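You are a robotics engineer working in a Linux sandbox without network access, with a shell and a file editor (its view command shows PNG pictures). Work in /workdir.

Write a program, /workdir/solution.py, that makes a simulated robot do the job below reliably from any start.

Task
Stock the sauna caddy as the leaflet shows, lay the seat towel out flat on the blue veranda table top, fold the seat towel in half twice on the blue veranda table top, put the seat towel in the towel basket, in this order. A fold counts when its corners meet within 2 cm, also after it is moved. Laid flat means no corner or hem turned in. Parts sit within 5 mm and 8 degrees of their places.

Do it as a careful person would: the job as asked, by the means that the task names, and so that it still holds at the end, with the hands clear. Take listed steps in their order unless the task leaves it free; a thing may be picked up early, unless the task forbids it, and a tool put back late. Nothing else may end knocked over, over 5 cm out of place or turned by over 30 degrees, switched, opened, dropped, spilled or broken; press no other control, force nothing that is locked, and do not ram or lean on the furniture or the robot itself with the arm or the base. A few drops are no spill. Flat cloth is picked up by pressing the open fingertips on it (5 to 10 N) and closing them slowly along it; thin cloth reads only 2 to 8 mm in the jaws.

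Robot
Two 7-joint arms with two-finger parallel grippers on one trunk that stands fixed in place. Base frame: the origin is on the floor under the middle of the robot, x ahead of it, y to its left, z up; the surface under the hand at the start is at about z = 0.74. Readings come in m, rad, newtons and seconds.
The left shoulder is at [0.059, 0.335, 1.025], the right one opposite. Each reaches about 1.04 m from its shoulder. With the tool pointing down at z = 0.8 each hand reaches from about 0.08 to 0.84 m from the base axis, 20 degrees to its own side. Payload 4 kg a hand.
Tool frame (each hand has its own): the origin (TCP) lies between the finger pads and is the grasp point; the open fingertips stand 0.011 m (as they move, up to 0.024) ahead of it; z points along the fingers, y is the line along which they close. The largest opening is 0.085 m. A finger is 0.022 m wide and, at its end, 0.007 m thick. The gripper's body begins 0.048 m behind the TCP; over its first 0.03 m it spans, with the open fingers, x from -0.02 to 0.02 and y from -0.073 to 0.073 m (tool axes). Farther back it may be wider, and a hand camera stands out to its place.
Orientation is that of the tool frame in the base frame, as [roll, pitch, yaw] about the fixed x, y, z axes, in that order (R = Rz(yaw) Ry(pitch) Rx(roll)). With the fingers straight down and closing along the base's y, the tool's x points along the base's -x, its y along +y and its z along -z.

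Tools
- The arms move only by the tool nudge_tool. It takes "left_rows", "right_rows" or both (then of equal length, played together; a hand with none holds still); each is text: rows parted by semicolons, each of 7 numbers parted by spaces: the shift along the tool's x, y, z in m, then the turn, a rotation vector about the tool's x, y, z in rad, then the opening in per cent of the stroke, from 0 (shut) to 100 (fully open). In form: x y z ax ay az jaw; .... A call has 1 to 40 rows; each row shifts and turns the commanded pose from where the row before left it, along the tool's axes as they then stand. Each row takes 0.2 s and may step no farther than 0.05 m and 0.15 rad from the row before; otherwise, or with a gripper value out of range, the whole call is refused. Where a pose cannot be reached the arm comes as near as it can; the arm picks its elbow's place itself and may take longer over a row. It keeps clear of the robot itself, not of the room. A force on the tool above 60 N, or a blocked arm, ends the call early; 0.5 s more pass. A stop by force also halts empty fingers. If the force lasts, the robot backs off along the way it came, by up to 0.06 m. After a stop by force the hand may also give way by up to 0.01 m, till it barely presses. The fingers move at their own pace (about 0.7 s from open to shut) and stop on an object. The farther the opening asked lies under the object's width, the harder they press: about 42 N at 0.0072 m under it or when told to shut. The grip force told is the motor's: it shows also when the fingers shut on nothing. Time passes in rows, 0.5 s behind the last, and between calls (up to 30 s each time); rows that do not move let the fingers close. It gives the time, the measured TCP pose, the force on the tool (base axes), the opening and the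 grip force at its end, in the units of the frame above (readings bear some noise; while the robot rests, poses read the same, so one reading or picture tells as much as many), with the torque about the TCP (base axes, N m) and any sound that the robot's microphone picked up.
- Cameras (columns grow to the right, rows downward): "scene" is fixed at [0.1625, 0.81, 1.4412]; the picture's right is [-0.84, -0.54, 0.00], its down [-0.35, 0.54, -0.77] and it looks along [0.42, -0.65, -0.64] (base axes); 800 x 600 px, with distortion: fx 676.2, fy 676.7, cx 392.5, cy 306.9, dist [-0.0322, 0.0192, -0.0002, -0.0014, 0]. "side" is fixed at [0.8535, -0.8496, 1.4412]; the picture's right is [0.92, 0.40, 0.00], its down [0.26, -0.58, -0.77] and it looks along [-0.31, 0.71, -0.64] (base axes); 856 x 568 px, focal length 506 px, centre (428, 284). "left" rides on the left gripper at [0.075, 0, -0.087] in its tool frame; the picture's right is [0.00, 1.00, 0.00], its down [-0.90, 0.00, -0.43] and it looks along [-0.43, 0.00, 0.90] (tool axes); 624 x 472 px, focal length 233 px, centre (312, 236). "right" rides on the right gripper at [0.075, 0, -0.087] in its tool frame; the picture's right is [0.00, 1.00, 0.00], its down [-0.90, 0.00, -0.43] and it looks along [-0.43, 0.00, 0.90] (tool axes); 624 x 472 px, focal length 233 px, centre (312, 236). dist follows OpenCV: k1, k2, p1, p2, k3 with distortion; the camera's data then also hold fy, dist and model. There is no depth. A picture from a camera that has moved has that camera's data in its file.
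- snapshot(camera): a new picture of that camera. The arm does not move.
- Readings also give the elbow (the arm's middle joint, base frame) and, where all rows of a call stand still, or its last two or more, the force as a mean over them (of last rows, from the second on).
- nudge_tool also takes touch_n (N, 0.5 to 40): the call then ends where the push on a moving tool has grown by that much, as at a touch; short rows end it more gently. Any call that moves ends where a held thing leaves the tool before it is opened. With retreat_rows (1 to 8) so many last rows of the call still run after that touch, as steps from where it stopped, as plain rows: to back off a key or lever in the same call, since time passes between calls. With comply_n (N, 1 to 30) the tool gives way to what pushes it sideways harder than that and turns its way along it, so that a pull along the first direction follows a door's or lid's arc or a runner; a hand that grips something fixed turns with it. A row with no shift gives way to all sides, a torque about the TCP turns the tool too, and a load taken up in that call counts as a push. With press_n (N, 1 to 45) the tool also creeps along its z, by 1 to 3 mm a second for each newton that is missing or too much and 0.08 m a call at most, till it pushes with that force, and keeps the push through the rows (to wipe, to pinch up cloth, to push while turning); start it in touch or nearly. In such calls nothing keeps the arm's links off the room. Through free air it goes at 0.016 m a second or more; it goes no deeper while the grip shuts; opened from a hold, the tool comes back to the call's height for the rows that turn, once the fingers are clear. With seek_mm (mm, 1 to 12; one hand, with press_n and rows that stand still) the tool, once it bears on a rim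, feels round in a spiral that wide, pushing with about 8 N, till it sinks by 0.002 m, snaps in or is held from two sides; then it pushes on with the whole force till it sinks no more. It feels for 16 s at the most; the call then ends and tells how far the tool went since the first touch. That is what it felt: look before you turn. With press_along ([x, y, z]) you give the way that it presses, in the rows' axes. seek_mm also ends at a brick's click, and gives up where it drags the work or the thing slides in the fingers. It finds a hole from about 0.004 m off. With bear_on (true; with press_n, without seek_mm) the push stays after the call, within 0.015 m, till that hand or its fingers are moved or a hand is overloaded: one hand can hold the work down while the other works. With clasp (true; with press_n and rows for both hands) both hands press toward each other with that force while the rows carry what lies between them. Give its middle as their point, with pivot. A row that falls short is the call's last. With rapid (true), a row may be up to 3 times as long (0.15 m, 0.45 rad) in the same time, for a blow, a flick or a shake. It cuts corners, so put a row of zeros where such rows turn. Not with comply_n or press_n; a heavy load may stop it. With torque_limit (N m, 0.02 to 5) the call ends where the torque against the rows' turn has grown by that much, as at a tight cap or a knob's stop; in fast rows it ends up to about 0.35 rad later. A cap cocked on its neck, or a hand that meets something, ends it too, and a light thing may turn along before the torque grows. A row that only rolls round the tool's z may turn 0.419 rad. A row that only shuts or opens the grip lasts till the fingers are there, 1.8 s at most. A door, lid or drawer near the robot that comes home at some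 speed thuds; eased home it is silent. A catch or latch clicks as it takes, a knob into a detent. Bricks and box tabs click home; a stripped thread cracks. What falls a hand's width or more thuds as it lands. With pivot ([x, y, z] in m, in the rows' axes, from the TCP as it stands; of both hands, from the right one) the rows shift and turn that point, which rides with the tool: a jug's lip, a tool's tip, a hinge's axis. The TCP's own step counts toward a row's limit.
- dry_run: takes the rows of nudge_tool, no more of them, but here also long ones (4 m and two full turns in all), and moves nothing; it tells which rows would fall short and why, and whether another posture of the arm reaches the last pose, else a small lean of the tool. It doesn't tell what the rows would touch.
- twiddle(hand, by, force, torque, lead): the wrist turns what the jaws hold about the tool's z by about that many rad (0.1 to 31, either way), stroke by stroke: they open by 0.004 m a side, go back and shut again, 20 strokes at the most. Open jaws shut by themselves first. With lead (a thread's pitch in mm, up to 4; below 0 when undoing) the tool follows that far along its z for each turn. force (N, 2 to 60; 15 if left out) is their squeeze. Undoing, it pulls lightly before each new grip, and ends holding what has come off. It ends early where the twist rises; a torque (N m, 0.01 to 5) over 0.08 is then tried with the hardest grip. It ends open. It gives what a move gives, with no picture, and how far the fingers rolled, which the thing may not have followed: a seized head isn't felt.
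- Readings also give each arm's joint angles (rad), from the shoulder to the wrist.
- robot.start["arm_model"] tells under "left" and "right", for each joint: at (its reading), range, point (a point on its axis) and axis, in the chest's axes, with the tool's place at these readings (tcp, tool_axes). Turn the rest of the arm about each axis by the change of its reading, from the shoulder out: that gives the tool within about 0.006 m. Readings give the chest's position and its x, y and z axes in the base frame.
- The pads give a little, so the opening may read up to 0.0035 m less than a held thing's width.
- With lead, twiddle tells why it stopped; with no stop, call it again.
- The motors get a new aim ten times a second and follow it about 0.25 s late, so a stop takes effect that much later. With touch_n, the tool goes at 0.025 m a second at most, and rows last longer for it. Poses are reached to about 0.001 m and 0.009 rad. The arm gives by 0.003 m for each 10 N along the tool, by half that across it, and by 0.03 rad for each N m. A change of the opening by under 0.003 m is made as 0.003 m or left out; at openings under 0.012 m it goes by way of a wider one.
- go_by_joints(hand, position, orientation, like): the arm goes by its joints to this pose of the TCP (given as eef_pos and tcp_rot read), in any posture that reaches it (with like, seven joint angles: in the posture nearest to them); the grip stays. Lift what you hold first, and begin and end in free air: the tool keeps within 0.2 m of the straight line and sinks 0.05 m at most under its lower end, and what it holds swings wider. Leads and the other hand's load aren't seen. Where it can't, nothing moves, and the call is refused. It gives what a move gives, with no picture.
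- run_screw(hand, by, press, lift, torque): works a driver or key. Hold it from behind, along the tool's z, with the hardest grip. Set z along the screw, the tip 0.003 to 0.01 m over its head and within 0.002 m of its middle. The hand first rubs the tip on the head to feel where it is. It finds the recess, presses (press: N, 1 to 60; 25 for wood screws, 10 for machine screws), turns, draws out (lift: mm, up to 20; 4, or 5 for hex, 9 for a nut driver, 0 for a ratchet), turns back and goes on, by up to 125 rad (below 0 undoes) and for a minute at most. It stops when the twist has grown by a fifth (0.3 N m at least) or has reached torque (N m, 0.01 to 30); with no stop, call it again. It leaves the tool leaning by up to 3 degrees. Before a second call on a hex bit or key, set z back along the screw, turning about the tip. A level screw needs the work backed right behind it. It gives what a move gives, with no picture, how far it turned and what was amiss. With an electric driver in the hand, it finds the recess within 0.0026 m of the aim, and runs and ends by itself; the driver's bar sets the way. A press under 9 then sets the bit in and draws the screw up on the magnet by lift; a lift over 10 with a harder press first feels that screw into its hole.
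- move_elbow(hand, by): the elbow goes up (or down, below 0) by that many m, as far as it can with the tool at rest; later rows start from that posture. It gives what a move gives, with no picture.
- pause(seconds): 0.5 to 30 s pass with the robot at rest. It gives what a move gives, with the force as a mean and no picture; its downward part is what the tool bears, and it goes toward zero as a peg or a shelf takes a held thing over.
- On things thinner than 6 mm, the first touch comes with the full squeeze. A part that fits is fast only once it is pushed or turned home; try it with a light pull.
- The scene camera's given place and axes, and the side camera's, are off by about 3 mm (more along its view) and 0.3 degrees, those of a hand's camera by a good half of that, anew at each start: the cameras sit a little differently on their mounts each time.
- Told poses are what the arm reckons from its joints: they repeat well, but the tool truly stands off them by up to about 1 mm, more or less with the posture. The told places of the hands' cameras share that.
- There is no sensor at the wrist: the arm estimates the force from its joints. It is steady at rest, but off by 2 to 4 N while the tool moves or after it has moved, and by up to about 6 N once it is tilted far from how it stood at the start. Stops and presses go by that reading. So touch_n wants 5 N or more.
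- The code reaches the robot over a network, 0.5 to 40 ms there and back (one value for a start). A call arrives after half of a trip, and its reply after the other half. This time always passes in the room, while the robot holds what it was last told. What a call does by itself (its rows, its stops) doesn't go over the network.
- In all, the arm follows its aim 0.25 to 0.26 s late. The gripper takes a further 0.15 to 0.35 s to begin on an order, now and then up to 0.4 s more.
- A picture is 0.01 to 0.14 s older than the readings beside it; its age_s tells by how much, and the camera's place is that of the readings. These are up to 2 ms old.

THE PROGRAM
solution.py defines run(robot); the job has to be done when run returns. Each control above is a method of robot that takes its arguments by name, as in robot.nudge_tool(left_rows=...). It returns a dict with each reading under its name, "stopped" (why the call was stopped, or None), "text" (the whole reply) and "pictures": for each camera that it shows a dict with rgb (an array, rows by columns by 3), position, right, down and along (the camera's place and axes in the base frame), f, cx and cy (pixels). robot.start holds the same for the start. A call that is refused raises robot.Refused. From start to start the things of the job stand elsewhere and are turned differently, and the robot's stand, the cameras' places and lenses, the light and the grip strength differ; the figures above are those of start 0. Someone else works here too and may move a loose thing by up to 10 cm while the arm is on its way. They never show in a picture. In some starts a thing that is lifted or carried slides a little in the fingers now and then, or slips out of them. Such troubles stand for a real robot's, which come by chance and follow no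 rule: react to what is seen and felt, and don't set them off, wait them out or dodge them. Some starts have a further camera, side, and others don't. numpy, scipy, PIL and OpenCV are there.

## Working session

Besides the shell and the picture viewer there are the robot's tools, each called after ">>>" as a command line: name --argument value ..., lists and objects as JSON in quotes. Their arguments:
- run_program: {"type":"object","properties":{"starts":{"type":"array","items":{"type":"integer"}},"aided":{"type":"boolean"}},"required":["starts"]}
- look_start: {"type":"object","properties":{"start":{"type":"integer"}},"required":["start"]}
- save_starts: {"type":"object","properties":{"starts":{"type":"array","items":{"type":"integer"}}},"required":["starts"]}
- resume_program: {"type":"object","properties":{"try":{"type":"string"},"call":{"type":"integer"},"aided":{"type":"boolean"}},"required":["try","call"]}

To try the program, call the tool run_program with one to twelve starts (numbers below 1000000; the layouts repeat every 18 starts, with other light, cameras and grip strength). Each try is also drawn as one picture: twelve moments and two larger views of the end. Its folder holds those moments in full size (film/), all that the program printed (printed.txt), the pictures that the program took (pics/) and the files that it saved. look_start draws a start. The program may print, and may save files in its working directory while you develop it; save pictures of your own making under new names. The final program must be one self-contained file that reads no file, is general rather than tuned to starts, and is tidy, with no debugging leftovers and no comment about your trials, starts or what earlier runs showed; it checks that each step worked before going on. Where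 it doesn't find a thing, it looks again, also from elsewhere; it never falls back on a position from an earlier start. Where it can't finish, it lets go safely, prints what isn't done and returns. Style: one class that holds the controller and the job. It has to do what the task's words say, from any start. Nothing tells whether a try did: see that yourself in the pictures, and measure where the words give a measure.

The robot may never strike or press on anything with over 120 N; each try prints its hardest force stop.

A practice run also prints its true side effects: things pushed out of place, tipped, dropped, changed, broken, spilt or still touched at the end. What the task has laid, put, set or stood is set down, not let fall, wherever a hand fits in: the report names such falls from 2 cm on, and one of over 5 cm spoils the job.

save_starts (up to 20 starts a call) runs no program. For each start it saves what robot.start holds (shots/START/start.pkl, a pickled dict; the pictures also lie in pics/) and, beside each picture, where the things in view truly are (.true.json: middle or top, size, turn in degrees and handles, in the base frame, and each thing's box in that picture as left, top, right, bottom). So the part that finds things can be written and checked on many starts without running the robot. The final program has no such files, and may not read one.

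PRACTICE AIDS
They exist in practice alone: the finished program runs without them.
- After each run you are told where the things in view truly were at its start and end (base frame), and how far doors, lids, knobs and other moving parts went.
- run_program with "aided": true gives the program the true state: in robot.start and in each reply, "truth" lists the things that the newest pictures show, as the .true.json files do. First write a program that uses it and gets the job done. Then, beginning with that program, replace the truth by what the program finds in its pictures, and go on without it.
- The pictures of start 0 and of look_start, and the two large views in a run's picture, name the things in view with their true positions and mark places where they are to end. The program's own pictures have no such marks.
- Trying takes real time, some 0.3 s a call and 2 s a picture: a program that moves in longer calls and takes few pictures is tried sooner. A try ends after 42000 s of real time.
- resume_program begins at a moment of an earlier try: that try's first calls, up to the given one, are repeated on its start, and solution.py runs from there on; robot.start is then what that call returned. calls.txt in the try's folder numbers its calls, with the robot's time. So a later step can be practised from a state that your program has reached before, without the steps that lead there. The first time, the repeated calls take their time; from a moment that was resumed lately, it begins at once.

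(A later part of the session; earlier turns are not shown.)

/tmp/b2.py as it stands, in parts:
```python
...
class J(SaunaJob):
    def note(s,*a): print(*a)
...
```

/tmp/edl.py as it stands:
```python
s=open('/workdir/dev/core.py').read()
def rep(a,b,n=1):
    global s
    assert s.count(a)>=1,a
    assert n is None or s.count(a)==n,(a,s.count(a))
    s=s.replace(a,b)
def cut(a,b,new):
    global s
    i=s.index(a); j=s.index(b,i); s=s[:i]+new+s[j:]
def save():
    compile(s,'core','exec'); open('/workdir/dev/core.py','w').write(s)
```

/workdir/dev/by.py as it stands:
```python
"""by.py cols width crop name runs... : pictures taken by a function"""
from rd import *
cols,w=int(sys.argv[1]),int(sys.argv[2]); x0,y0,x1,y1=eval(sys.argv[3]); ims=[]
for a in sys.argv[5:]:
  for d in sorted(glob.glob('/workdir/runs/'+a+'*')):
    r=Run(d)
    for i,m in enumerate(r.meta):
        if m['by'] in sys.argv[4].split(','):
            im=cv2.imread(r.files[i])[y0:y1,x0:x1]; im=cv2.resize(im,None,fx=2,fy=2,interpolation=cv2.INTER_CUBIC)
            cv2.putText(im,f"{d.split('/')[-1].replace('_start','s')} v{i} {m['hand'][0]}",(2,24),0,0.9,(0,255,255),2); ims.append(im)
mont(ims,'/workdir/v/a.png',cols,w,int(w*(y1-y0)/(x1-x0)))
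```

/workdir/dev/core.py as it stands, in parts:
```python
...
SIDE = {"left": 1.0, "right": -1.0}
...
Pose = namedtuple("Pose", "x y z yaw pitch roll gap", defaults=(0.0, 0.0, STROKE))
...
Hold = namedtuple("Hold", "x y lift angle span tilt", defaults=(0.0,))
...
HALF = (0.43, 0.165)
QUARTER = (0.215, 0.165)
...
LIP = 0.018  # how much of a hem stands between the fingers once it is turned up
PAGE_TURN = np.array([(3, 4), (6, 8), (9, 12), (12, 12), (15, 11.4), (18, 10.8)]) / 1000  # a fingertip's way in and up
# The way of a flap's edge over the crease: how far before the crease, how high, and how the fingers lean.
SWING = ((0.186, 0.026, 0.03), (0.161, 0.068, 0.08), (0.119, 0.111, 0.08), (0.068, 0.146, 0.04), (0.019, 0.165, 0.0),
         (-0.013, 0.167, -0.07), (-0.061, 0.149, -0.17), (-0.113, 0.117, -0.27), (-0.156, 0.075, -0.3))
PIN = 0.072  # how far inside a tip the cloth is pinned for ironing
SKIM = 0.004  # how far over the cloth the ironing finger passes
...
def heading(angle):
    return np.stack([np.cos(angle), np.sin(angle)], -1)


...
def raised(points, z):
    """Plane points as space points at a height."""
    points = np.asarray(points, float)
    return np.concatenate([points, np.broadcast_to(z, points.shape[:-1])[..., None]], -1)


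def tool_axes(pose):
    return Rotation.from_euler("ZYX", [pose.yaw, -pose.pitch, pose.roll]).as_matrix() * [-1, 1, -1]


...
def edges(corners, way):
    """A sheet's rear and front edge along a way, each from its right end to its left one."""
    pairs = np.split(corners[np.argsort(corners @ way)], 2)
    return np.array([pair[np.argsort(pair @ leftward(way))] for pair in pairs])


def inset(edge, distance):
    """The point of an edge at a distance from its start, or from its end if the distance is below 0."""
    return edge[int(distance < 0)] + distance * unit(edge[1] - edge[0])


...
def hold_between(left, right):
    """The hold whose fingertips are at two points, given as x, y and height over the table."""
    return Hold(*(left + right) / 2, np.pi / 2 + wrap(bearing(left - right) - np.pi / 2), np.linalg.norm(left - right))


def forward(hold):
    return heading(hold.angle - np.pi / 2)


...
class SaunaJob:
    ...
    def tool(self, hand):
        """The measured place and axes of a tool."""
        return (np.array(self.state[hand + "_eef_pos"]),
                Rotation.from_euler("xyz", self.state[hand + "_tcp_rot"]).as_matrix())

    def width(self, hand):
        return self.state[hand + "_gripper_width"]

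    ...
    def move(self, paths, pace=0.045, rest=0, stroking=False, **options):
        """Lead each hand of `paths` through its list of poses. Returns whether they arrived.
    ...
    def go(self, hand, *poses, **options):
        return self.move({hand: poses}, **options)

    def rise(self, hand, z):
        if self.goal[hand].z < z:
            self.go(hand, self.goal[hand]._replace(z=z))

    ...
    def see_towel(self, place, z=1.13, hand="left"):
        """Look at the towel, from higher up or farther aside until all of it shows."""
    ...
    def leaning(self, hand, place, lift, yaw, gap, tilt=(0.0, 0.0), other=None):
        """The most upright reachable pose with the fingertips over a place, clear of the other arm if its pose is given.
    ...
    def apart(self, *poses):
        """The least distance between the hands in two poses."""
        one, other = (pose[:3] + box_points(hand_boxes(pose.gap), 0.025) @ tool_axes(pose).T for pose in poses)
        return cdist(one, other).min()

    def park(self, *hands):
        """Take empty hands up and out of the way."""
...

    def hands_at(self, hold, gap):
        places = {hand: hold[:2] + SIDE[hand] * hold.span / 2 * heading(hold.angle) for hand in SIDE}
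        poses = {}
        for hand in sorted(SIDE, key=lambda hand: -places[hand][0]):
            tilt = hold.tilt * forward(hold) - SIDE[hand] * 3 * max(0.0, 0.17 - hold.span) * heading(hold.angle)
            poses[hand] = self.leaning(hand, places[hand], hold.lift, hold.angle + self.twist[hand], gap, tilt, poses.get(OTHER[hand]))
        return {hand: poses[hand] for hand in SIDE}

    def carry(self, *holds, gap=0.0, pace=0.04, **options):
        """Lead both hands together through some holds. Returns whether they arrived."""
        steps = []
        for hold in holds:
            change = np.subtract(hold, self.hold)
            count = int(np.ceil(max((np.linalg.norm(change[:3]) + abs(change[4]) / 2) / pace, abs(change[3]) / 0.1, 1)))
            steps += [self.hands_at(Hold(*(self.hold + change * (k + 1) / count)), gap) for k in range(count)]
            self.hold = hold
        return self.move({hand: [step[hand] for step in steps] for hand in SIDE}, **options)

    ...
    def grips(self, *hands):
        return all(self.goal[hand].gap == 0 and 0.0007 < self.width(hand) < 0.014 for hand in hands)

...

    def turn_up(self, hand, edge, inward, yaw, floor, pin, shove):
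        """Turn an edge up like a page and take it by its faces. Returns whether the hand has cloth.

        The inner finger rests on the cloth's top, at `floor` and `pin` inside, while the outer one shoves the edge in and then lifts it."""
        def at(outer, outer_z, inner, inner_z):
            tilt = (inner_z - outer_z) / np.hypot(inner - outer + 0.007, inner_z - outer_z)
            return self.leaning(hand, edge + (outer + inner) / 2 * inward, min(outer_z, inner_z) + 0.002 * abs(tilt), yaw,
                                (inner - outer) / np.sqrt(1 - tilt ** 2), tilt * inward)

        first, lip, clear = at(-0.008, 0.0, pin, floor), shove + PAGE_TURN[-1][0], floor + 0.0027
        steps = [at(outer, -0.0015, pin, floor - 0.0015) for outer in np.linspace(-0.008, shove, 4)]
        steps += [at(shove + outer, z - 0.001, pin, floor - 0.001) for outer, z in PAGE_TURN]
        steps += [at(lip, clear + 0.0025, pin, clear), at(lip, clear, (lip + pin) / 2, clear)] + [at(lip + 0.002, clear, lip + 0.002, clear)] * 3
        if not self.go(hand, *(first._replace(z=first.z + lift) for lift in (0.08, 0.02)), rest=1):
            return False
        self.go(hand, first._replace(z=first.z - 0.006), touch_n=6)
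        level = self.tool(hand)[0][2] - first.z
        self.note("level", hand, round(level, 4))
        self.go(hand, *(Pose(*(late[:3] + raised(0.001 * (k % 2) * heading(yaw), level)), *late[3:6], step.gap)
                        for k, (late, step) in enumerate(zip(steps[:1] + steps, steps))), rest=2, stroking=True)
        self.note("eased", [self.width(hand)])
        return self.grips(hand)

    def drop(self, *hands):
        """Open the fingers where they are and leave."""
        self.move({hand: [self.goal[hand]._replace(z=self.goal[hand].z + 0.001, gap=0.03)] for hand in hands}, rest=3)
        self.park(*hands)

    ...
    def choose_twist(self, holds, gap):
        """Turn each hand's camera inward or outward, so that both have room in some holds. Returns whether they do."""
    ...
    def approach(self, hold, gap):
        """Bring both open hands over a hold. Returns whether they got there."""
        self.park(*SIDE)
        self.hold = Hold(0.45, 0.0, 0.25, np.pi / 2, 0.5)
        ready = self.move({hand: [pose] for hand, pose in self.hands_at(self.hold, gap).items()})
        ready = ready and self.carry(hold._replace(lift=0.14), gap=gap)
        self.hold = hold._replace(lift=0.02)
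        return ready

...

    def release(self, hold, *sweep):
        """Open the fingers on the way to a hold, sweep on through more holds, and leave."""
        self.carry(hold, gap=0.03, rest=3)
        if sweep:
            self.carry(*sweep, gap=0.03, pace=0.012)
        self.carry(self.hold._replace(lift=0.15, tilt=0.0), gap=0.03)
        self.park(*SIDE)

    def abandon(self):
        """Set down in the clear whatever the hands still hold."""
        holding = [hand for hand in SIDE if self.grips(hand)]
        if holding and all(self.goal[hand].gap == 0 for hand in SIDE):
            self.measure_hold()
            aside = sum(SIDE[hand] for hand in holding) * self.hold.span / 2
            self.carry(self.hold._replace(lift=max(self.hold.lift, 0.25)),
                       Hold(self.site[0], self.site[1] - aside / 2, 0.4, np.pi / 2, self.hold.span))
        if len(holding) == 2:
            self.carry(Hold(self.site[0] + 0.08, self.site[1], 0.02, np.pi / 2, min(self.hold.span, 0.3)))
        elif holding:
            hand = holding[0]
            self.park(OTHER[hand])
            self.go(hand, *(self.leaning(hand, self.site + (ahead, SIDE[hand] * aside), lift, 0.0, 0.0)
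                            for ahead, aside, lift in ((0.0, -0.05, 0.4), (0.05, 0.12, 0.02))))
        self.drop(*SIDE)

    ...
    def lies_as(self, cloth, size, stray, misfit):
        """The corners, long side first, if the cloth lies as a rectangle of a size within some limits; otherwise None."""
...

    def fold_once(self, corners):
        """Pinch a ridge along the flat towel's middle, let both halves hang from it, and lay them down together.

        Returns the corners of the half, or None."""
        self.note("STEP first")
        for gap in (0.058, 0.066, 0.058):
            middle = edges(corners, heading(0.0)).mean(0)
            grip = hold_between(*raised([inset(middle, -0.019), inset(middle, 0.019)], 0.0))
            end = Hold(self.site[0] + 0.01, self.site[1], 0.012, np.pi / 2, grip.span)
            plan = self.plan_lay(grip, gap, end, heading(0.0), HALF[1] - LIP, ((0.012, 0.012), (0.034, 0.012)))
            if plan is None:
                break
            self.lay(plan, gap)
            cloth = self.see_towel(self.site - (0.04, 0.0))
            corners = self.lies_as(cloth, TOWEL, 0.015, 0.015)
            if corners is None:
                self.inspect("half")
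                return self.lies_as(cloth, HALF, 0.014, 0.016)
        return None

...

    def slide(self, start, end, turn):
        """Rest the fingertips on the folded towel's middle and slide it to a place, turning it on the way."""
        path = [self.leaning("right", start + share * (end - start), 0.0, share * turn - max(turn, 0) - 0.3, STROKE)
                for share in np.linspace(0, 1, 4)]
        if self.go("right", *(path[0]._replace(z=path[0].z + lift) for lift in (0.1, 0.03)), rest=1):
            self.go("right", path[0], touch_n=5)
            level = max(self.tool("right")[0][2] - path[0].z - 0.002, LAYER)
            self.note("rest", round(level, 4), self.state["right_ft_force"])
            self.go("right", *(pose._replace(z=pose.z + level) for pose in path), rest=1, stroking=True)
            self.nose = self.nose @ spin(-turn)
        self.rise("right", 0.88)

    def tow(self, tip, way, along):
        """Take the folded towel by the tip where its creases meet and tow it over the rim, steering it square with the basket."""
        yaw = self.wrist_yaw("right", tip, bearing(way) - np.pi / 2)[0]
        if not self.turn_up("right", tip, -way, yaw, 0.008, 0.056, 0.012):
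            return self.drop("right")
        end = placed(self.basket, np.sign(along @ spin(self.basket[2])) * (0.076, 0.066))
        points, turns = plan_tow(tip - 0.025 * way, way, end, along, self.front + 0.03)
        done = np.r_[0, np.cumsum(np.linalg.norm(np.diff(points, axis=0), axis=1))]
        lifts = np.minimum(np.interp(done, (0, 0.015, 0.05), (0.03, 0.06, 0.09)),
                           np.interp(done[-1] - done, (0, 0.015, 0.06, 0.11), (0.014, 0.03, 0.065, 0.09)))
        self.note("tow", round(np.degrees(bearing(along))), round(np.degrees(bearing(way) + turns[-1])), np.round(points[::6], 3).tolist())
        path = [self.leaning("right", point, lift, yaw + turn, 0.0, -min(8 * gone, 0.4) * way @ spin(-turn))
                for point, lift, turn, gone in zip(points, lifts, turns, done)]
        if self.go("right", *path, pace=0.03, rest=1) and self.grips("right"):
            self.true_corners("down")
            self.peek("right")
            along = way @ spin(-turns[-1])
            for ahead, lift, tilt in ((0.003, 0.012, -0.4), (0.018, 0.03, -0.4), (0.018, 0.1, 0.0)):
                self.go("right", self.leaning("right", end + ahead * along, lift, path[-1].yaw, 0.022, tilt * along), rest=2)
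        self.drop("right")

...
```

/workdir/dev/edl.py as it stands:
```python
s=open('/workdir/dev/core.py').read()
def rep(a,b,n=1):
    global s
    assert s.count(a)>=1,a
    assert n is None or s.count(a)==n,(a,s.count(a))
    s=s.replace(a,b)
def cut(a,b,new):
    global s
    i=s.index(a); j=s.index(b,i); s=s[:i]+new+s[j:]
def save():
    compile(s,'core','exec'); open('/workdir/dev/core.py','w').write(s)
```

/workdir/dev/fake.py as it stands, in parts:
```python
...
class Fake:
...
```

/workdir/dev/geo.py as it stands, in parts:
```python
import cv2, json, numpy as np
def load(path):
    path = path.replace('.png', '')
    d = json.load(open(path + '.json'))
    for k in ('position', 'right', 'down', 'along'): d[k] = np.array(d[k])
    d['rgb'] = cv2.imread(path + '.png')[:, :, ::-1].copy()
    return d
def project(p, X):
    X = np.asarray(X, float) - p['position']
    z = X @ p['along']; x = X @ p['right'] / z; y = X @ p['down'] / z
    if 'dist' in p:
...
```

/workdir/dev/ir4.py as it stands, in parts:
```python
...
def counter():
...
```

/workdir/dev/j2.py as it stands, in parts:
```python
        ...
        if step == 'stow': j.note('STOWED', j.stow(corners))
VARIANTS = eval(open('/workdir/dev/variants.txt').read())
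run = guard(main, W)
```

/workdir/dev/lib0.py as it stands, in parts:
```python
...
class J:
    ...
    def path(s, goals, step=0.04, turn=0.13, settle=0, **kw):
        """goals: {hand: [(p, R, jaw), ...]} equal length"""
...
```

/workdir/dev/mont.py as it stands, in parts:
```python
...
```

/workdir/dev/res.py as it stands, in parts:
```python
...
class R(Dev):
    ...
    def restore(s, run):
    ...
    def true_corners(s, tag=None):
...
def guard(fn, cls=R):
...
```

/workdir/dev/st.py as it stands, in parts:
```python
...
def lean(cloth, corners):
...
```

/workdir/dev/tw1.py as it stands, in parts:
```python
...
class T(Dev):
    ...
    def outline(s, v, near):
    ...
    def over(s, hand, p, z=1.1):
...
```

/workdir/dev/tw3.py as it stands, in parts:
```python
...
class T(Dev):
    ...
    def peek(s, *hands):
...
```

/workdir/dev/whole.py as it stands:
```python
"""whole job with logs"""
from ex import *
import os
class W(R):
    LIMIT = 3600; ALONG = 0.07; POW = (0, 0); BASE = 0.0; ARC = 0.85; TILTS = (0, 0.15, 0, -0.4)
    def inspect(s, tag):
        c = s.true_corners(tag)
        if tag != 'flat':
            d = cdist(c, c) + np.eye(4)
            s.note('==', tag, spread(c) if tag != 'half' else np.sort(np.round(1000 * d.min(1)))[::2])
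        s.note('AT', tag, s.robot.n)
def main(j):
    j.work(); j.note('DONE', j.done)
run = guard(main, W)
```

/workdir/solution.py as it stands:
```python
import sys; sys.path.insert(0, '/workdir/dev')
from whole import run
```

```bash
cd /workdir && cp dev/core.py dev/core_113.py
cat dev/fake.py; cat > /tmp/e.py <<'E'
import sys; sys.path.insert(0,'/workdir/dev')
from edl import *
cut('    def turn_up(','    def drop(','''    def turn_up(self, poses_at, floor, pin, shove):
        """Turn an edge up like a page and take it by its faces. Returns whether all hands have cloth.

        The inner fingers rest on the cloth's top, at `floor` and `pin` inside, while the outer ones shove the edge in and
        then lift it. `poses_at` gives the hands' poses by distance inside the edge, height, inward tilt and opening."""
        def at(outer, outer_z, inner, inner_z):
            tilt = (inner_z - outer_z) / np.hypot(inner - outer + 0.007, inner_z - outer_z)
            return poses_at((outer + inner) / 2, min(outer_z, inner_z) + 0.002 * abs(tilt), tilt, (inner - outer) / np.sqrt(1 - tilt ** 2))

        first, lip, clear = at(-0.008, 0.0, pin, floor), shove + PAGE_TURN[-1][0], floor + 0.0027
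        steps = [at(outer, -0.0015, pin, floor - 0.0015) for outer in np.linspace(-0.008, shove, 4)]
        steps += [at(shove + outer, z - 0.001, pin, floor - 0.001) for outer, z in PAGE_TURN]
        steps += [at(lip, clear + 0.0025, pin, clear), at(lip, clear, (lip + pin) / 2, clear)] + [at(lip + 0.002, clear, lip + 0.002, clear)] * 3
        if not self.move({hand: [pose._replace(z=pose.z + lift) for lift in (0.08, 0.02)] for hand, pose in first.items()}, rest=1):
            return False
        paths = {}
        for hand, pose in first.items():
            self.go(hand, pose._replace(z=pose.z - 0.006), touch_n=6)
            level = self.tool(hand)[0][2] - pose.z
            self.note("level", hand, round(level, 4), np.round(pose, 3))
            paths[hand] = [Pose(*(late[hand][:3] + raised(0.001 * (k % 2) * heading(pose.yaw), level)), *late[hand][3:6], step[hand].gap)
                           for k, (late, step) in enumerate(zip(steps[:1] + steps, steps))]
        self.move(paths, rest=2, stroking=True)
        self.note("eased", [self.width(hand) for hand in paths])
        return self.grips(*paths)

''')
cut('    def fold_once(','    def slide(','''    def plan_fold(self, starts, ends, floor):
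        """The holds that take two points of an edge over to two others; the left hand has the first of each."""
        first, last = (hold_between(*raised(points, 0.0)) for points in (starts, ends))
        length = np.linalg.norm(np.subtract(last, first)[:2])
        facing = np.sign(np.subtract(last, first)[:2] @ forward(first))

        def at(gone, lift, tilt):
            return Hold(*(first + gone / length * np.subtract(last, first)))._replace(lift=lift, span=first.span, tilt=tilt * facing)

        flap = length / 2 - LIP
        swing = [at(length / 2 - before * flap, 2 * floor + high * flap, tilt) for before, high, tilt in SWING]
        leave = [at(length + beyond, 2 * floor + lift, SWING[-1][2]) for beyond, lift in ((-0.012, 0.001), (0.012, 0.004))]
        return at, swing, leave

    def fold(self, starts, ends, floor):
        """Turn an edge up with both hands and lay it over. Returns whether there was room to try."""
        at, swing, leave = self.plan_fold(starts, ends, floor)
        if not self.choose_twist([at(0.013, 0.0, 0.0), *swing[2:-2]], 0.042):
            return False
        if self.approach(at(0.013, 0.0, 0.0), 0.042) and self.turn_up(
                lambda gone, lift, tilt, gap: self.hands_at(at(gone, lift, tilt), gap), floor, 0.034, 0.005):
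            self.hold = at(0.025, floor + 0.003, 0.0)
            self.peek(*SIDE)
            self.carry(*swing[:2], pace=0.03, rest=1)
            self.true_corners("lifted")
            self.peek(*SIDE)
            self.carry(*swing[2:-2], pace=0.03)
            self.carry(*swing[-2:], pace=0.015, rest=1)
            self.true_corners("down")
            self.peek(*SIDE)
            self.release(*leave, gap=0.02)
        else:
            self.drop(*SIDE)
        return True

    def fold_once(self, corners):
        """Bring the far hem over to the near one. Returns the corners of the half, or None."""
        self.note("STEP first")
        near, far = edges(corners, heading(0.0))
        stagger = np.array([self.SHORT, self.STAG])
        self.fold([inset(far, -self.IN1), inset(far, self.IN1)], [inset(near, -self.IN1) + stagger, inset(near, self.IN1) + stagger], 0.002)
        cloth = self.see_towel(corners.mean(0) - (0.04, 0.0), 1.05)
        self.inspect("half")
        return self.lies_as(cloth, HALF, 0.014, 0.016)

    def fold_again(self, corners):
        """Bring one end of the halved towel over to the other. Returns the corners of the quarter, or None."""
        self.note("STEP second")
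        way = heading(np.sign(self.STAG) * np.pi / 2)
        moving, goal = edges(corners, way)
        order = self.ORDER
        self.fold([inset(moving, -self.IN2), inset(moving, self.IN2)][::order],
                  (np.array([inset(goal, -self.IN2), inset(goal, self.IN2)]) + (self.SHORT, 0.0) - 0.004 * way)[::order], 0.0043)
        cloth = self.see_towel(corners.mean(0) + 0.1 * way, 1.0)
        self.inspect("quarter")
        self.nose = np.array([1.0, 0.0]) - way
        return self.lies_as(cloth, QUARTER, 0.016, 0.022)

''')
cut('    def release(','    def abandon(','''    def release(self, hold, *sweep, gap=0.03):
        """Open the fingers on the way to a hold, sweep on through more holds, and leave."""
        self.carry(hold, gap=gap, rest=3)
        if sweep:
            self.carry(*sweep, gap=gap, pace=0.012)
        self.carry(self.hold._replace(lift=0.15, tilt=0.0), gap=gap)
        self.peek(*SIDE)
        self.carry(READY, gap=gap)
        self.park(*SIDE)

''')
rep('self.hold = Hold(0.45, 0.0, 0.25, np.pi / 2, 0.5)','self.hold = READY')
rep('PIN = 0.072','READY = Hold(0.45, 0.0, 0.25, np.pi / 2, 0.5)\nPIN = 0.072')
cut("# The way of a flap's edge",'READY =','''# The way of a flap's edge, in lengths of the flap: how far before the crease, how high, and how the fingers lean.
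SWING = ((0.95, 0.1, 0.03), (0.82, 0.32, 0.08), (0.61, 0.55, 0.08), (0.35, 0.73, 0.04), (0.1, 0.82, 0.0), (-0.07, 0.83, -0.07),
         (-0.31, 0.75, -0.17), (-0.58, 0.58, -0.27), (-0.8, 0.36, -0.3), (-0.97, 0.13, -0.35), (-1.0, 0.0, -0.35))
''')
rep('3 * max(0.0, 0.17 - hold.span)','2.5 * max(0.0, 0.17 - hold.span)')
rep('''        if not self.turn_up("right", tip, -way, yaw, 0.008, 0.056, 0.012):''','''        if not self.turn_up(lambda gone, lift, tilt, gap: {"right": self.leaning("right", tip - gone * way, lift, yaw, gap, -tilt * way)},
                            0.008, 0.056, 0.012):''')
save()
E
python3 /tmp/e.py
```

```text
"""A stand-in robot that follows the rows exactly and shows a recorded picture: finds plain bugs before a real try."""
from rd import *
import types
class Fake:
    class Refused(Exception): pass
    def __init__(s):
        s.start = pickle.load(open('/workdir/shots/0/start.pkl', 'rb')); s.st = {k: v for k, v in s.start.items() if k not in ('pictures',)}
        s.st.update(stopped=None, text='')
    def nudge_tool(s, **kw):
        n = set()
        for h in SIDE:
            if h + '_rows' in kw:
                p = np.array(s.st[h + '_eef_pos'], float); R = Rotation.from_euler('xyz', s.st[h + '_tcp_rot'])
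                rows = np.array([r.split() for r in kw[h + '_rows'].split(';')], float); n.add(len(rows)); assert len(rows) <= 40
                for r in rows:
                    assert np.linalg.norm(r[:3]) <= 0.05 * (1 + 2 * kw.get("rapid", 0)) and np.linalg.norm(r[3:6]) <= 0.15, r
                    p = p + R.apply(r[:3]); R = R * Rotation.from_rotvec(r[3:6])
                s.st.update({h + '_eef_pos': list(p), h + '_tcp_rot': list(R.as_euler('xyz')), h + '_gripper_width': max(0.005, r[6] * 0.00085)})
        assert len(n) == 1
        return dict(s.st)
    def go_by_joints(s, hand, position, orientation, like):
        s.st.update({hand + '_eef_pos': position, hand + '_tcp_rot': orientation}); return dict(s.st)
    def pause(s, **kw): return dict(s.st)
    def snapshot(s, camera):
        return dict(s.st, pictures={camera: s.start['pictures'][camera]})
```

```bash
cd /workdir && sed -i 's/    LIMIT = 3600; .*/    LIMIT = 3600; SHORT = 0.003; STAG = 0.004; IN1 = 0.03; IN2 = 0.02; ORDER = 1/' dev/whole.py && cat > dev/ft.py <<'E'
"""fake run of the folds"""
from fake import *
from whole import W
os.chdir('/tmp')
for run in sys.argv[1:]:
  for stag in (0.004,-0.004):
    j=W(Fake()); j.restore(run); j.STAG=stag
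    j.true_corners=lambda *a:np.zeros((4,3)); j.peek=lambda *a:0; j.see_towel=lambda *a:None; j.inspect=lambda t:0
    old=j.release
    def rel(*h,**k):
        P=j.hands_at(h[0],0.0); print('  end',{x:np.round(tool_axes(p)[:2,2],2).tolist() for x,p in P.items()},round(j.apart(*P.values()),3),j.twist); old(*h,**k)
    j.release=rel; tu=j.turn_up
    def t2(f,*a):
        P=f(0.013,0,0.08,0.042); print('  start',{x:np.round(tool_axes(p)[:2,2],2).tolist() for x,p in P.items()},round(j.apart(*P.values()),3)); return tu(f,*a)
    j.turn_up=t2
    print(run,stag,j.site)
    if stag>0: j.fold_once(j.site+SQUARE*(0.33,0.43))
    j.fold_again(j.site-(0.082,0)+SQUARE*(0.165,0.43))
E
python3 dev/ft.py 113_start58 113_start54 113_start57 113_start67
```

```text
113_start58 0.004 [0.5   0.045]
  start {'left': [-0.08, 0.0], 'right': [-0.08, -0.0]} 0.166
  end {'left': [0.2, 0.05], 'right': [0.35, 0.0]} 0.159 {'left': 0.0, 'right': -3.141592653589793}
113_start58 -0.004 [0.5   0.045]
  start {'left': [-0.11, -0.08], 'right': [0.11, -0.08]} 0.032
  end {'left': [-0.01, 0.23], 'right': [0.11, 0.35]} 0.023 {'left': 3.141592653589793, 'right': -0.0}
113_start54 0.004 [0.59 0.  ]
  start {'left': [-0.08, -0.18], 'right': [-0.08, 0.18]} 0.205
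  end {'left': [0.35, -0.0], 'right': [0.35, 0.0]} 0.166 {'left': 0.0, 'right': -3.141592653589793}
113_start54 -0.004 [0.59 0.  ]
113_start57 0.004 [0.495 0.13 ]
  start {'left': [-0.08, 0.0], 'right': [-0.08, -0.0]} 0.166
  end {'left': [0.09, 0.01], 'right': [0.35, 0.0]} 0.164 {'left': 0.0, 'right': -3.141592653589793}
113_start57 -0.004 [0.495 0.13 ]
  start {'left': [-0.11, -0.08], 'right': [0.35, -0.08]} 0.06
  end {'left': [-0.11, 0.35], 'right': [0.11, 0.35]} 0.031 {'left': 3.141592653589793, 'right': -0.0}
113_start67 0.004 [ 0.5   -0.025]
  start {'left': [-0.08, 0.0], 'right': [-0.08, -0.0]} 0.166
  end {'left': [0.32, 0.02], 'right': [0.24, -0.05]} 0.157 {'left': 0.0, 'right': -3.141592653589793}
113_start67 -0.004 [ 0.5   -0.025]
  start {'left': [-0.11, -0.08], 'right': [0.11, -0.08]} 0.032
  end {'left': [0.08, 0.1], 'right': [0.11, 0.35]} 0.015 {'left': 3.141592653589793, 'right': -0.0}
```

```bash
cd /workdir && cat > /tmp/e.py <<'E'
import sys; sys.path.insert(0,'/workdir/dev')
from edl import *
cut('    def hands_at(','    def carry(','''    def hands_at(self, hold, gap):
        """Both hands' poses in a hold. Close together they lean apart, and the nearer one gives way to the other."""
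        line = heading(hold.angle)
        places = {hand: hold[:2] + SIDE[hand] * hold.span / 2 * line for hand in SIDE}
        far, near = sorted(SIDE, key=lambda hand: -places[hand][0])
        splay, tilt, inward = 2.5 * (0.17 - hold.span), hold.tilt * forward(hold), SIDE[near] * line
        poses = {far: self.leaning(far, places[far], hold.lift, hold.angle + self.twist[far], gap, tilt + max(splay, 0.0) * inward)}
        splay = max(2 * splay - tool_axes(poses[far])[:2, 2] @ inward, 0.0)
        poses[near] = self.leaning(near, places[near], hold.lift, hold.angle + self.twist[near], gap, tilt - splay * inward, poses[far])
        return {hand: poses[hand] for hand in SIDE}

''')
save()
E
python3 /tmp/e.py; python3 dev/ft.py 113_start58 113_start54 113_start57 113_start67
```

```text
113_start58 0.004 [0.5   0.045]
  start {'left': [-0.08, 0.0], 'right': [-0.08, -0.0]} 0.166
  end {'left': [0.2, 0.05], 'right': [0.35, 0.0]} 0.159 {'left': 0.0, 'right': -3.141592653589793}
  start {'left': [0.11, 0.08], 'right': [-0.11, 0.08]} 0.032
  end {'left': [0.12, -0.29], 'right': [0.11, -0.05]} 0.012 {'left': -3.141592653589793, 'right': -6.283185307179586}
113_start58 -0.004 [0.5   0.045]
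  start {'left': [-0.11, -0.08], 'right': [0.11, -0.08]} 0.032
  end {'left': [-0.01, 0.23], 'right': [0.17, 0.32]} 0.028 {'left': 3.141592653589793, 'right': -0.0}
113_start54 0.004 [0.59 0.  ]
  start {'left': [-0.08, -0.18], 'right': [-0.08, 0.18]} 0.205
  end {'left': [0.35, -0.0], 'right': [0.35, 0.0]} 0.166 {'left': 0.0, 'right': -3.141592653589793}
  start {'left': [0.11, 0.08], 'right': [-0.11, 0.08]} 0.032
  end {'left': [0.86, -0.51], 'right': [0.18, -0.04]} 0.082 {'left': -3.141592653589793, 'right': -6.283185307179586}
113_start54 -0.004 [0.59 0.  ]
  start {'left': [-0.11, -0.08], 'right': [0.11, -0.08]} 0.032
  end {'left': [0.18, 0.04], 'right': [0.86, 0.51]} 0.082 {'left': 3.141592653589793, 'right': -0.0}
113_start57 0.004 [0.495 0.13 ]
  start {'left': [-0.08, 0.0], 'right': [-0.08, -0.0]} 0.166
  end {'left': [0.09, 0.01], 'right': [0.35, 0.0]} 0.164 {'left': 0.0, 'right': -3.141592653589793}
113_start57 -0.004 [0.495 0.13 ]
  start {'left': [-0.11, -0.08], 'right': [0.35, -0.08]} 0.06
  end {'left': [-0.11, 0.35], 'right': [0.11, 0.35]} 0.031 {'left': 3.141592653589793, 'right': -0.0}
113_start67 0.004 [ 0.5   -0.025]
  start {'left': [-0.08, 0.0], 'right': [-0.08, -0.0]} 0.166
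  end {'left': [0.32, 0.02], 'right': [0.24, -0.05]} 0.157 {'left': 0.0, 'right': -3.141592653589793}
113_start67 -0.004 [ 0.5   -0.025]
  start {'left': [-0.11, -0.08], 'right': [0.11, -0.08]} 0.032
  end {'left': [0.08, 0.1], 'right': [0.13, 0.29]} 0.016 {'left': 3.141592653589793, 'right': -0.0}
```

```bash
cd /workdir && cat > /tmp/e.py <<'E'
import sys; sys.path.insert(0,'/workdir/dev')
from edl import *
rep('''        swing = [at(length / 2 - before * flap, 2 * floor + high * flap, tilt) for before, high, tilt in SWING]
        leave = [at(length + beyond, 2 * floor + lift, SWING[-1][2]) for beyond, lift in ((-0.012, 0.001), (0.012, 0.004))]''',
'''        swing = [at(length / 2 - before * flap, 2 * floor + high * flap, max(tilt, self.END)) for before, high, tilt in SWING]
        leave = [at(length + beyond, 2 * floor + lift, self.END) for beyond, lift in self.LEAVE]''')
save()
E
python3 /tmp/e.py; sed -i 's/ORDER = 1/ORDER = 1; END = 0.0; LEAVE = ((-0.01, 0.003), (0.012, 0.004))/' dev/whole.py; python3 dev/ft.py 113_start58 113_start54 | grep -v 0.16; echo "[dict(FROM='113_start58', DO='once again', STAG=-0.004)]" > dev/variants.txt; echo 0 > dev/count.txt; printf "import sys; sys.path.insert(0, '/workdir/dev')\nfrom j2 import run\n" > solution.py
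```

```text
113_start58 0.004 [0.5   0.045]
  start {'left': [0.11, 0.08], 'right': [-0.11, 0.08]} 0.032
  end {'left': [0.17, -0.0], 'right': [-0.05, 0.08]} 0.035 {'left': -3.141592653589793, 'right': -6.283185307179586}
113_start58 -0.004 [0.5   0.045]
  start {'left': [-0.11, -0.08], 'right': [0.11, -0.08]} 0.032
  end {'left': [-0.11, 0.0], 'right': [0.11, 0.0]} 0.033 {'left': 3.141592653589793, 'right': -0.0}
113_start54 0.004 [0.59 0.  ]
  start {'left': [-0.08, -0.18], 'right': [-0.08, 0.18]} 0.205
  start {'left': [0.11, 0.08], 'right': [-0.11, 0.08]} 0.032
  end {'left': [0.24, -0.0], 'right': [0.01, 0.13]} 0.034 {'left': -3.141592653589793, 'right': -6.283185307179586}
113_start54 -0.004 [0.59 0.  ]
  start {'left': [-0.11, -0.08], 'right': [0.11, -0.08]} 0.032
  end {'left': [0.01, -0.13], 'right': [0.24, 0.0]} 0.034 {'left': 3.141592653589793, 'right': -0.0}
```

>>> resume_program --try "113_start58" --call 213 --aided true

```text
start 58: the program ran to its end; ended at 392 s after 17 calls; force stops 0; side effects: none; picture: runs/114_start58/film.png
truly, at the start (base frame, m): sauna caddy middle [0.492, 0.472, 0.751], turned 64.0 degrees; brown scent bottle middle [0.674, 0.213, 0.785], turned 88.0 degrees; green scent bottle middle [0.622, 0.141, 0.785], turned -108.0 degrees; grey scent bottle middle [0.534, 0.16, 0.785], turned 113.0 degrees; foot balm pot middle [0.396, 0.123, 0.766], turned 169.0 degrees; round yellow soap middle [0.348, 0.047, 0.758], turned -174.0 degrees; round bath brush middle [0.362, 0.207, 0.773], turned -112.0 degrees; berry cordial can middle [0.523, 0.257, 0.786], turned -95.0 degrees; berry cordial can middle [0.642, 0.049, 0.786], turned -125.0 degrees; seat towel middle [0.446, -0.065, 0.759],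 its own corners [[0.456, 0.04, 0.741], [0.511, -0.108, 0.741], [0.392, -0.18, 0.742], [0.347, -0.013, 0.756]], 27% lying open; blue veranda table top top [0.62, 0.0, 0.74], turned -90.0 degrees; towel basket top [0.488, -0.379, 0.745], turned -107.0 degrees; towel basket middle [0.488, -0.379, 0.76], turned -107.0 degrees; sauna caddy leaflet middle [0.845, 0.383, 0.873], turned -89.0 degrees
truly, at the end (base frame, m): sauna caddy middle [0.492, 0.472, 0.751], turned 64.0 degrees; brown scent bottle middle [0.438, 0.459, 0.793], turned 57.0 degrees; green scent bottle middle [0.467, 0.523, 0.793], turned -4.0 degrees; grey scent bottle middle [0.506, 0.426, 0.793], turned 113.0 degrees; foot balm pot middle [0.537, 0.488, 0.774], turned 168.0 degrees; round yellow soap middle [0.576, 0.392, 0.766], turned -174.0 degrees; round bath brush middle [0.606, 0.454, 0.781], turned -112.0 degrees; berry cordial can middle [0.369, 0.492, 0.794], turned -94.0 degrees; berry cordial can middle [0.399, 0.556, 0.794], turned 167.0 degrees; seat towel middle [0.496, 0.082, 0.741], its own corners [[0.324, 0.295, 0.741], [0.341, -0.135, 0.741], [0.665, -0.124, 0.741], [0.654, 0.298, 0.741]], 98% lying open; blue veranda table top top [0.62, 0.0, 0.74], turned -90.0 degrees; towel basket top [0.488, -0.379, 0.745], turned -107.0 degrees; towel basket middle [0.488, -0.379, 0.76], turned -107.0 degrees
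```

```bash
cd /workdir; tail -n +6 runs/114_start58/log.txt | cut -c1-200; grep "C flat" runs/113_start58/log.txt; python3 dev/rd.py 114_start58 2 800 0 1
```

```text
[0 v-1 t356 r0] VAR {'FROM': '113_start58', 'DO': 'once again', 'STAG': -0.004}
[3 v0 t362 r4] T round open 0.98 top 0.752 [[0.323, 0.295, 0.741], [0.34, -0.134, 0.741], [0.667, -0.125, 0.741], [0.652, 0.298, 0.741]]
[3 v0 t362 r4] sheet [ 2. -4. -1.  2.] stray 6.2 area 1.004
[3 v0 t362 r4] STEP first
[8 v0 t376 r14] level left -0.0002 [ 0.643  0.27   0.763  1.6   -0.     0.041  0.042]
[9 v0 t378 r17] level right -0.0002 [ 0.654 -0.1    0.763 -1.541 -0.    -0.041  0.042]
[10 v0 t383 r31] eased [0.0, 0.0023]
[16 v2 t392 r41] T round open 0.98 top 0.755 [[0.324, 0.295, 0.741], [0.341, -0.135, 0.741], [0.665, -0.124, 0.741], [0.654, 0.298, 0.741]]
[17 v2 t392 r42] C half [[324, 295, 0], [341, -135, 0], [665, -124, 0], [654, 298, 0]] 0.755
[17 v2 t392 r42] == half [324. 330.]
[17 v2 t392 r42] AT half 17
[17 v2 t392 r42] sheet [ -1. 160.   1. 167.] stray 10.5 area 2.001
[213 v55 t356 r826] C flat [[323, 295, 0], [340, -134, 0], [667, -125, 0], [652, 298, 0]] 0.752
```

View /workdir/v/a.png

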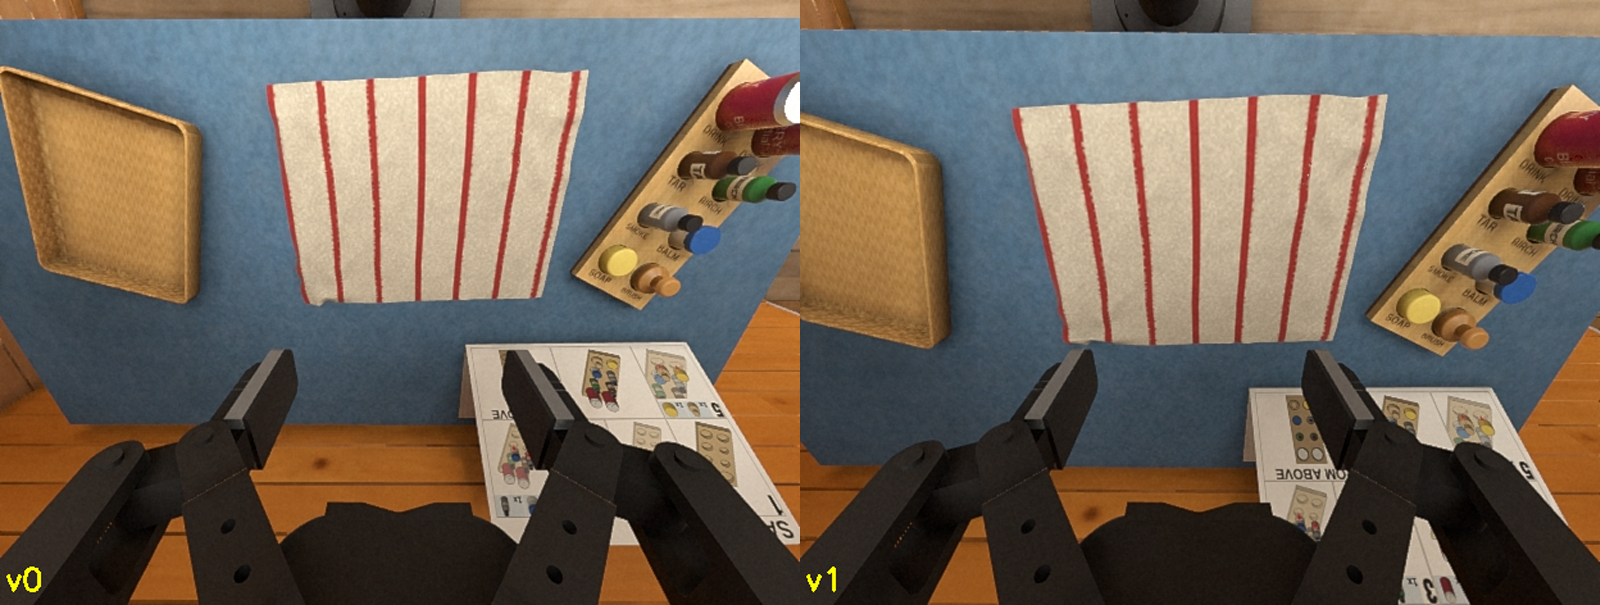

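```bash
cd /workdir
cat > dev/pt.py <<'E'
"""page-turn scan on the flat towel's long hems"""
from whole import *
def page(j, poses_at, path, peeks=()):
    def at(outer, outer_z, inner, inner_z):
        tilt = (inner_z - outer_z) / np.hypot(inner - outer + 0.007, inner_z - outer_z)
        return poses_at((outer + inner) / 2, min(outer_z, inner_z) + 0.002 * abs(tilt), tilt, (inner - outer) / np.sqrt(1 - tilt ** 2))
    first, *steps = [at(*np.array(p) / 1000) for p in path]
    j.move({h: [p._replace(z=p.z + l) for l in (0.04, 0.012)] for h, p in first.items()}, rest=1)
    paths = {}
    for hand, pose in first.items():
        j.go(hand, pose._replace(z=pose.z - 0.006), touch_n=6)
        level = j.tool(hand)[0][2] - pose.z
        paths[hand] = [Pose(*(late[hand][:3] + raised(0.001 * (k % 2) * heading(pose.yaw), level)), *late[hand][3:6], step[hand].gap)
                       for k, (late, step) in enumerate(zip(steps[:1] + steps, steps))]
    cuts = [0, *peeks, len(steps)]
    for a, b in zip(cuts, cuts[1:]):
        j.move({h: p[a:b] for h, p in paths.items()}, rest=2 * (b == len(steps)), stroking=True); j.peek(*paths)
    return [round(1000 * j.width(h), 1) for h in paths]
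def pinned(pin=34, shove=5, floor=2.0, z=1.0, rise=((3, 4), (6, 8), (9, 12), (12, 12), (15, 11.4), (18, 10.8))):
    lip = shove + rise[-1][0]
    return ([(-8, 0, pin, floor)] + [(o, -1.5, pin, floor - 1.5) for o in np.linspace(-8, shove, 4)] + [(shove + o, h - 1, pin, z) for o, h in rise]
            + [(lip, 7.2, pin, 4.7), (lip, 4.7, (lip + pin) / 2, 4.7)] + [(lip + 2, 4.7, lip + 2, 4.7)] * 3)
def free(gap=40, up=4, shove=5, rise=((3, 3), (6, 6), (9, 9), (12, 11), (16, 12), (20, 12))):
    lip = shove + rise[-1][0]
    return ([(-8, 0, gap - 8, up)] + [(o, -1.5, gap + o, up - 1.5) for o in np.linspace(-8, shove, 4)] + [(shove + o, h, shove + o + gap, h + up) for o, h in rise]
            + [(lip, 10, lip + gap * 0.7, 9), (lip, 8, lip + gap * 0.45, 6), (lip, 6, lip + gap * 0.2, 5)] + [(lip + 2, 4.7, lip + 2, 4.7)] * 3)
def main(j):
    V = eval(open('/workdir/dev/variants.txt').read()); V = V[counter() % len(V)]
    j.restore(V[0]); j.park(*SIDE); cloth = j.see_towel(j.site); near, far = edges(j.lies_as(cloth, TOWEL, 0.06, 0.06), heading(0.0)); j.hold = None
    for k, name in enumerate(V[1:]):
        a, b = (far, near) if k < 3 else (near, far); d = (0.03, 0.085, 0.14)[k % 3]
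        c = j.true_corners()[:, :2]
        if k == 0: c0 = c
        P = np.array([inset(a, -d), inset(a, d)]); P = cloth.outline[cdist(P, cloth.outline).argmin(1)] + np.median(c - c0, 0)
        at = j.plan_fold(P, [inset(b, -d), inset(b, d)], 0.002)[0]
        if k == 0: j.choose_twist([at(0.013, 0.0, 0.0)._replace(span=0.15)], 0.042); j.approach(at(0.013, 0, 0), 0.042)
        w = page(j, lambda gone, lift, tilt, gap: j.hands_at(at(gone, lift, tilt), gap), eval(name))
        j.note('PT', k, name, w, 'moved', np.round(1000 * np.median(j.true_corners()[:, :2] - c, 0)))
        j.move({h: [j.goal[h]._replace(z=j.goal[h].z + 0.003, gap=0.042)] for h in SIDE}, rest=2)
        j.move({h: [j.goal[h]._replace(z=0.81)] for h in SIDE})
run = guard(main, W)
E
cat > dev/variants.txt <<'E'
[['113_start58','free()','pinned(floor=3,z=3)','pinned(floor=2.6,z=2)','free(up=12)','pinned()','pinned(pin=44)']]
E
echo 0 > dev/count.txt; printf "import sys; sys.path.insert(0, '/workdir/dev')\nfrom pt import run\n" > solution.py
```

```text
(no output)
```

>>> resume_program --try "113_start58" --call 213 --aided true

```text
start 58: the program ran to its end; ended at 447 s after 67 calls; force stops 0; side effects: none; picture: runs/115_start58/film.png
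truly, at the start (base frame, m): sauna caddy middle [0.492, 0.472, 0.751], turned 64.0 degrees; brown scent bottle middle [0.674, 0.213, 0.785], turned 88.0 degrees; green scent bottle middle [0.622, 0.141, 0.785], turned -108.0 degrees; grey scent bottle middle [0.534, 0.16, 0.785], turned 113.0 degrees; foot balm pot middle [0.396, 0.123, 0.766], turned 169.0 degrees; round yellow soap middle [0.348, 0.047, 0.758], turned -174.0 degrees; round bath brush middle [0.362, 0.207, 0.773], turned -112.0 degrees; berry cordial can middle [0.523, 0.257, 0.786], turned -95.0 degrees; berry cordial can middle [0.642, 0.049, 0.786], turned -125.0 degrees; seat towel middle [0.446, -0.065, 0.759], its own corners [[0.456, 0.04, 0.741], [0.511, -0.108, 0.741], [0.392, -0.18, 0.742], [0.347, -0.013, 0.756]], 27% lying open; blue veranda table top top [0.62, 0.0, 0.74], turned -90.0 degrees; towel basket top [0.488, -0.379, 0.745], turned -107.0 degrees; towel basket middle [0.488, -0.379, 0.76], turned -107.0 degrees; sauna caddy leaflet middle [0.845, 0.383, 0.873], turned -89.0 degrees
truly, at the end (base frame, m): sauna caddy middle [0.492, 0.472, 0.751], turned 64.0 degrees; brown scent bottle middle [0.438, 0.459, 0.793], turned 57.0 degrees; green scent bottle middle [0.467, 0.523, 0.793], turned -4.0 degrees; grey scent bottle middle [0.506, 0.426, 0.793], turned 113.0 degrees; foot balm pot middle [0.537, 0.488, 0.774], turned 168.0 degrees; round yellow soap middle [0.576, 0.392, 0.766], turned -174.0 degrees; round bath brush middle [0.606, 0.454, 0.781], turned -112.0 degrees; berry cordial can middle [0.369, 0.492, 0.794], turned -94.0 degrees; berry cordial can middle [0.399, 0.556, 0.794], turned 167.0 degrees; seat towel middle [0.492, 0.088, 0.742], its own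 corners [[0.312, 0.284, 0.741], [0.332, -0.113, 0.741], [0.663, -0.117, 0.741], [0.644, 0.303, 0.741]], 94% lying open; blue veranda table top top [0.62, 0.0, 0.74], turned -90.0 degrees; towel basket top [0.488, -0.379, 0.745], turned -107.0 degrees; towel basket middle [0.488, -0.379, 0.76], turned -107.0 degrees
```

```bash
cd /workdir && tail -n +6 runs/115_start58/log.txt | cut -c1-200; python3 dev/by.py 6 320 '[212,150,412,350]' peek 115
```

```text
[3 v0 t362 r5] T round open 0.98 top 0.752 [[0.323, 0.295, 0.741], [0.34, -0.134, 0.741], [0.667, -0.125, 0.741], [0.652, 0.298, 0.741]]
[3 v0 t362 r5] sheet [ 2. -3. -1.  2.] stray 6.1 area 1.004
[14 v2 t385 r38] PT 0 free() [2.1, 2.3] moved [-7.  0.]
[24 v4 t397 r74] PT 1 pinned(floor=3,z=3) [1.6, 2.1] moved [1. 0.]
  [31] STOP stopped in row 20 (left hand): the held thing left the tool; the commanded pose is now the measured one
[35 v6 t410 r107] PT 2 pinned(floor=2.6,z=2) [1.6, 0.0] moved [1. 1.]
[45 v8 t423 r137] PT 3 free(up=12) [0.0, 0.0] moved [3. 2.]
[55 v10 t434 r179] PT 4 pinned() [2.3, 1.6] moved [-3.  1.]
[65 v12 t445 r216] PT 5 pinned(pin=44) [2.1, 2.3] moved [-4. -1.]
```

View /workdir/v/a.png

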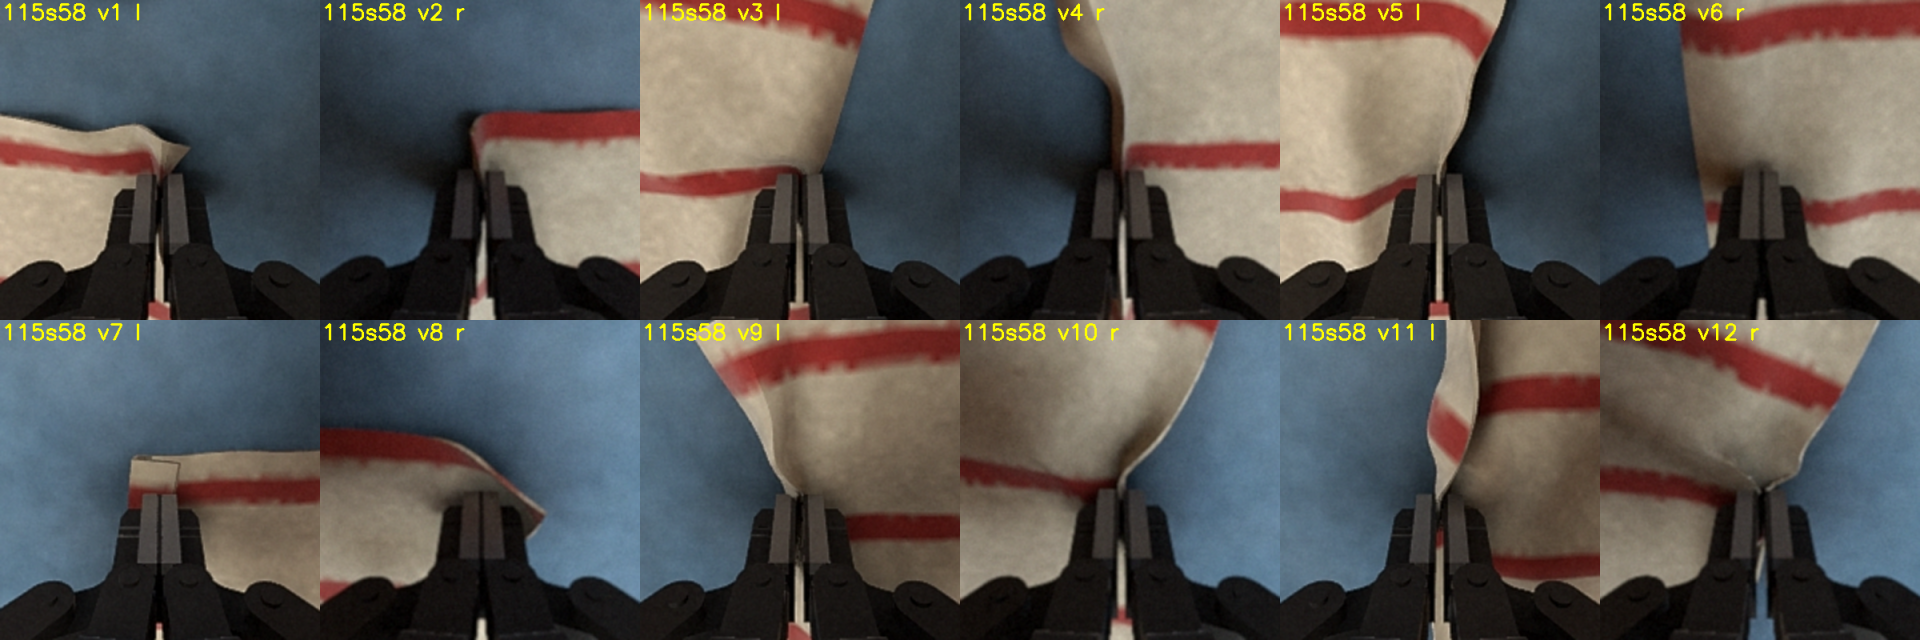

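```bash
cd /workdir
echo "[dict(FROM='093_start48', DO='again', STAG=0.004, SHORT=0.002)]" > dev/variants.txt; echo 0 > dev/count.txt; printf "import sys; sys.path.insert(0, '/workdir/dev')\nfrom j2 import run\n" > solution.py
```

```text
(no output)
```

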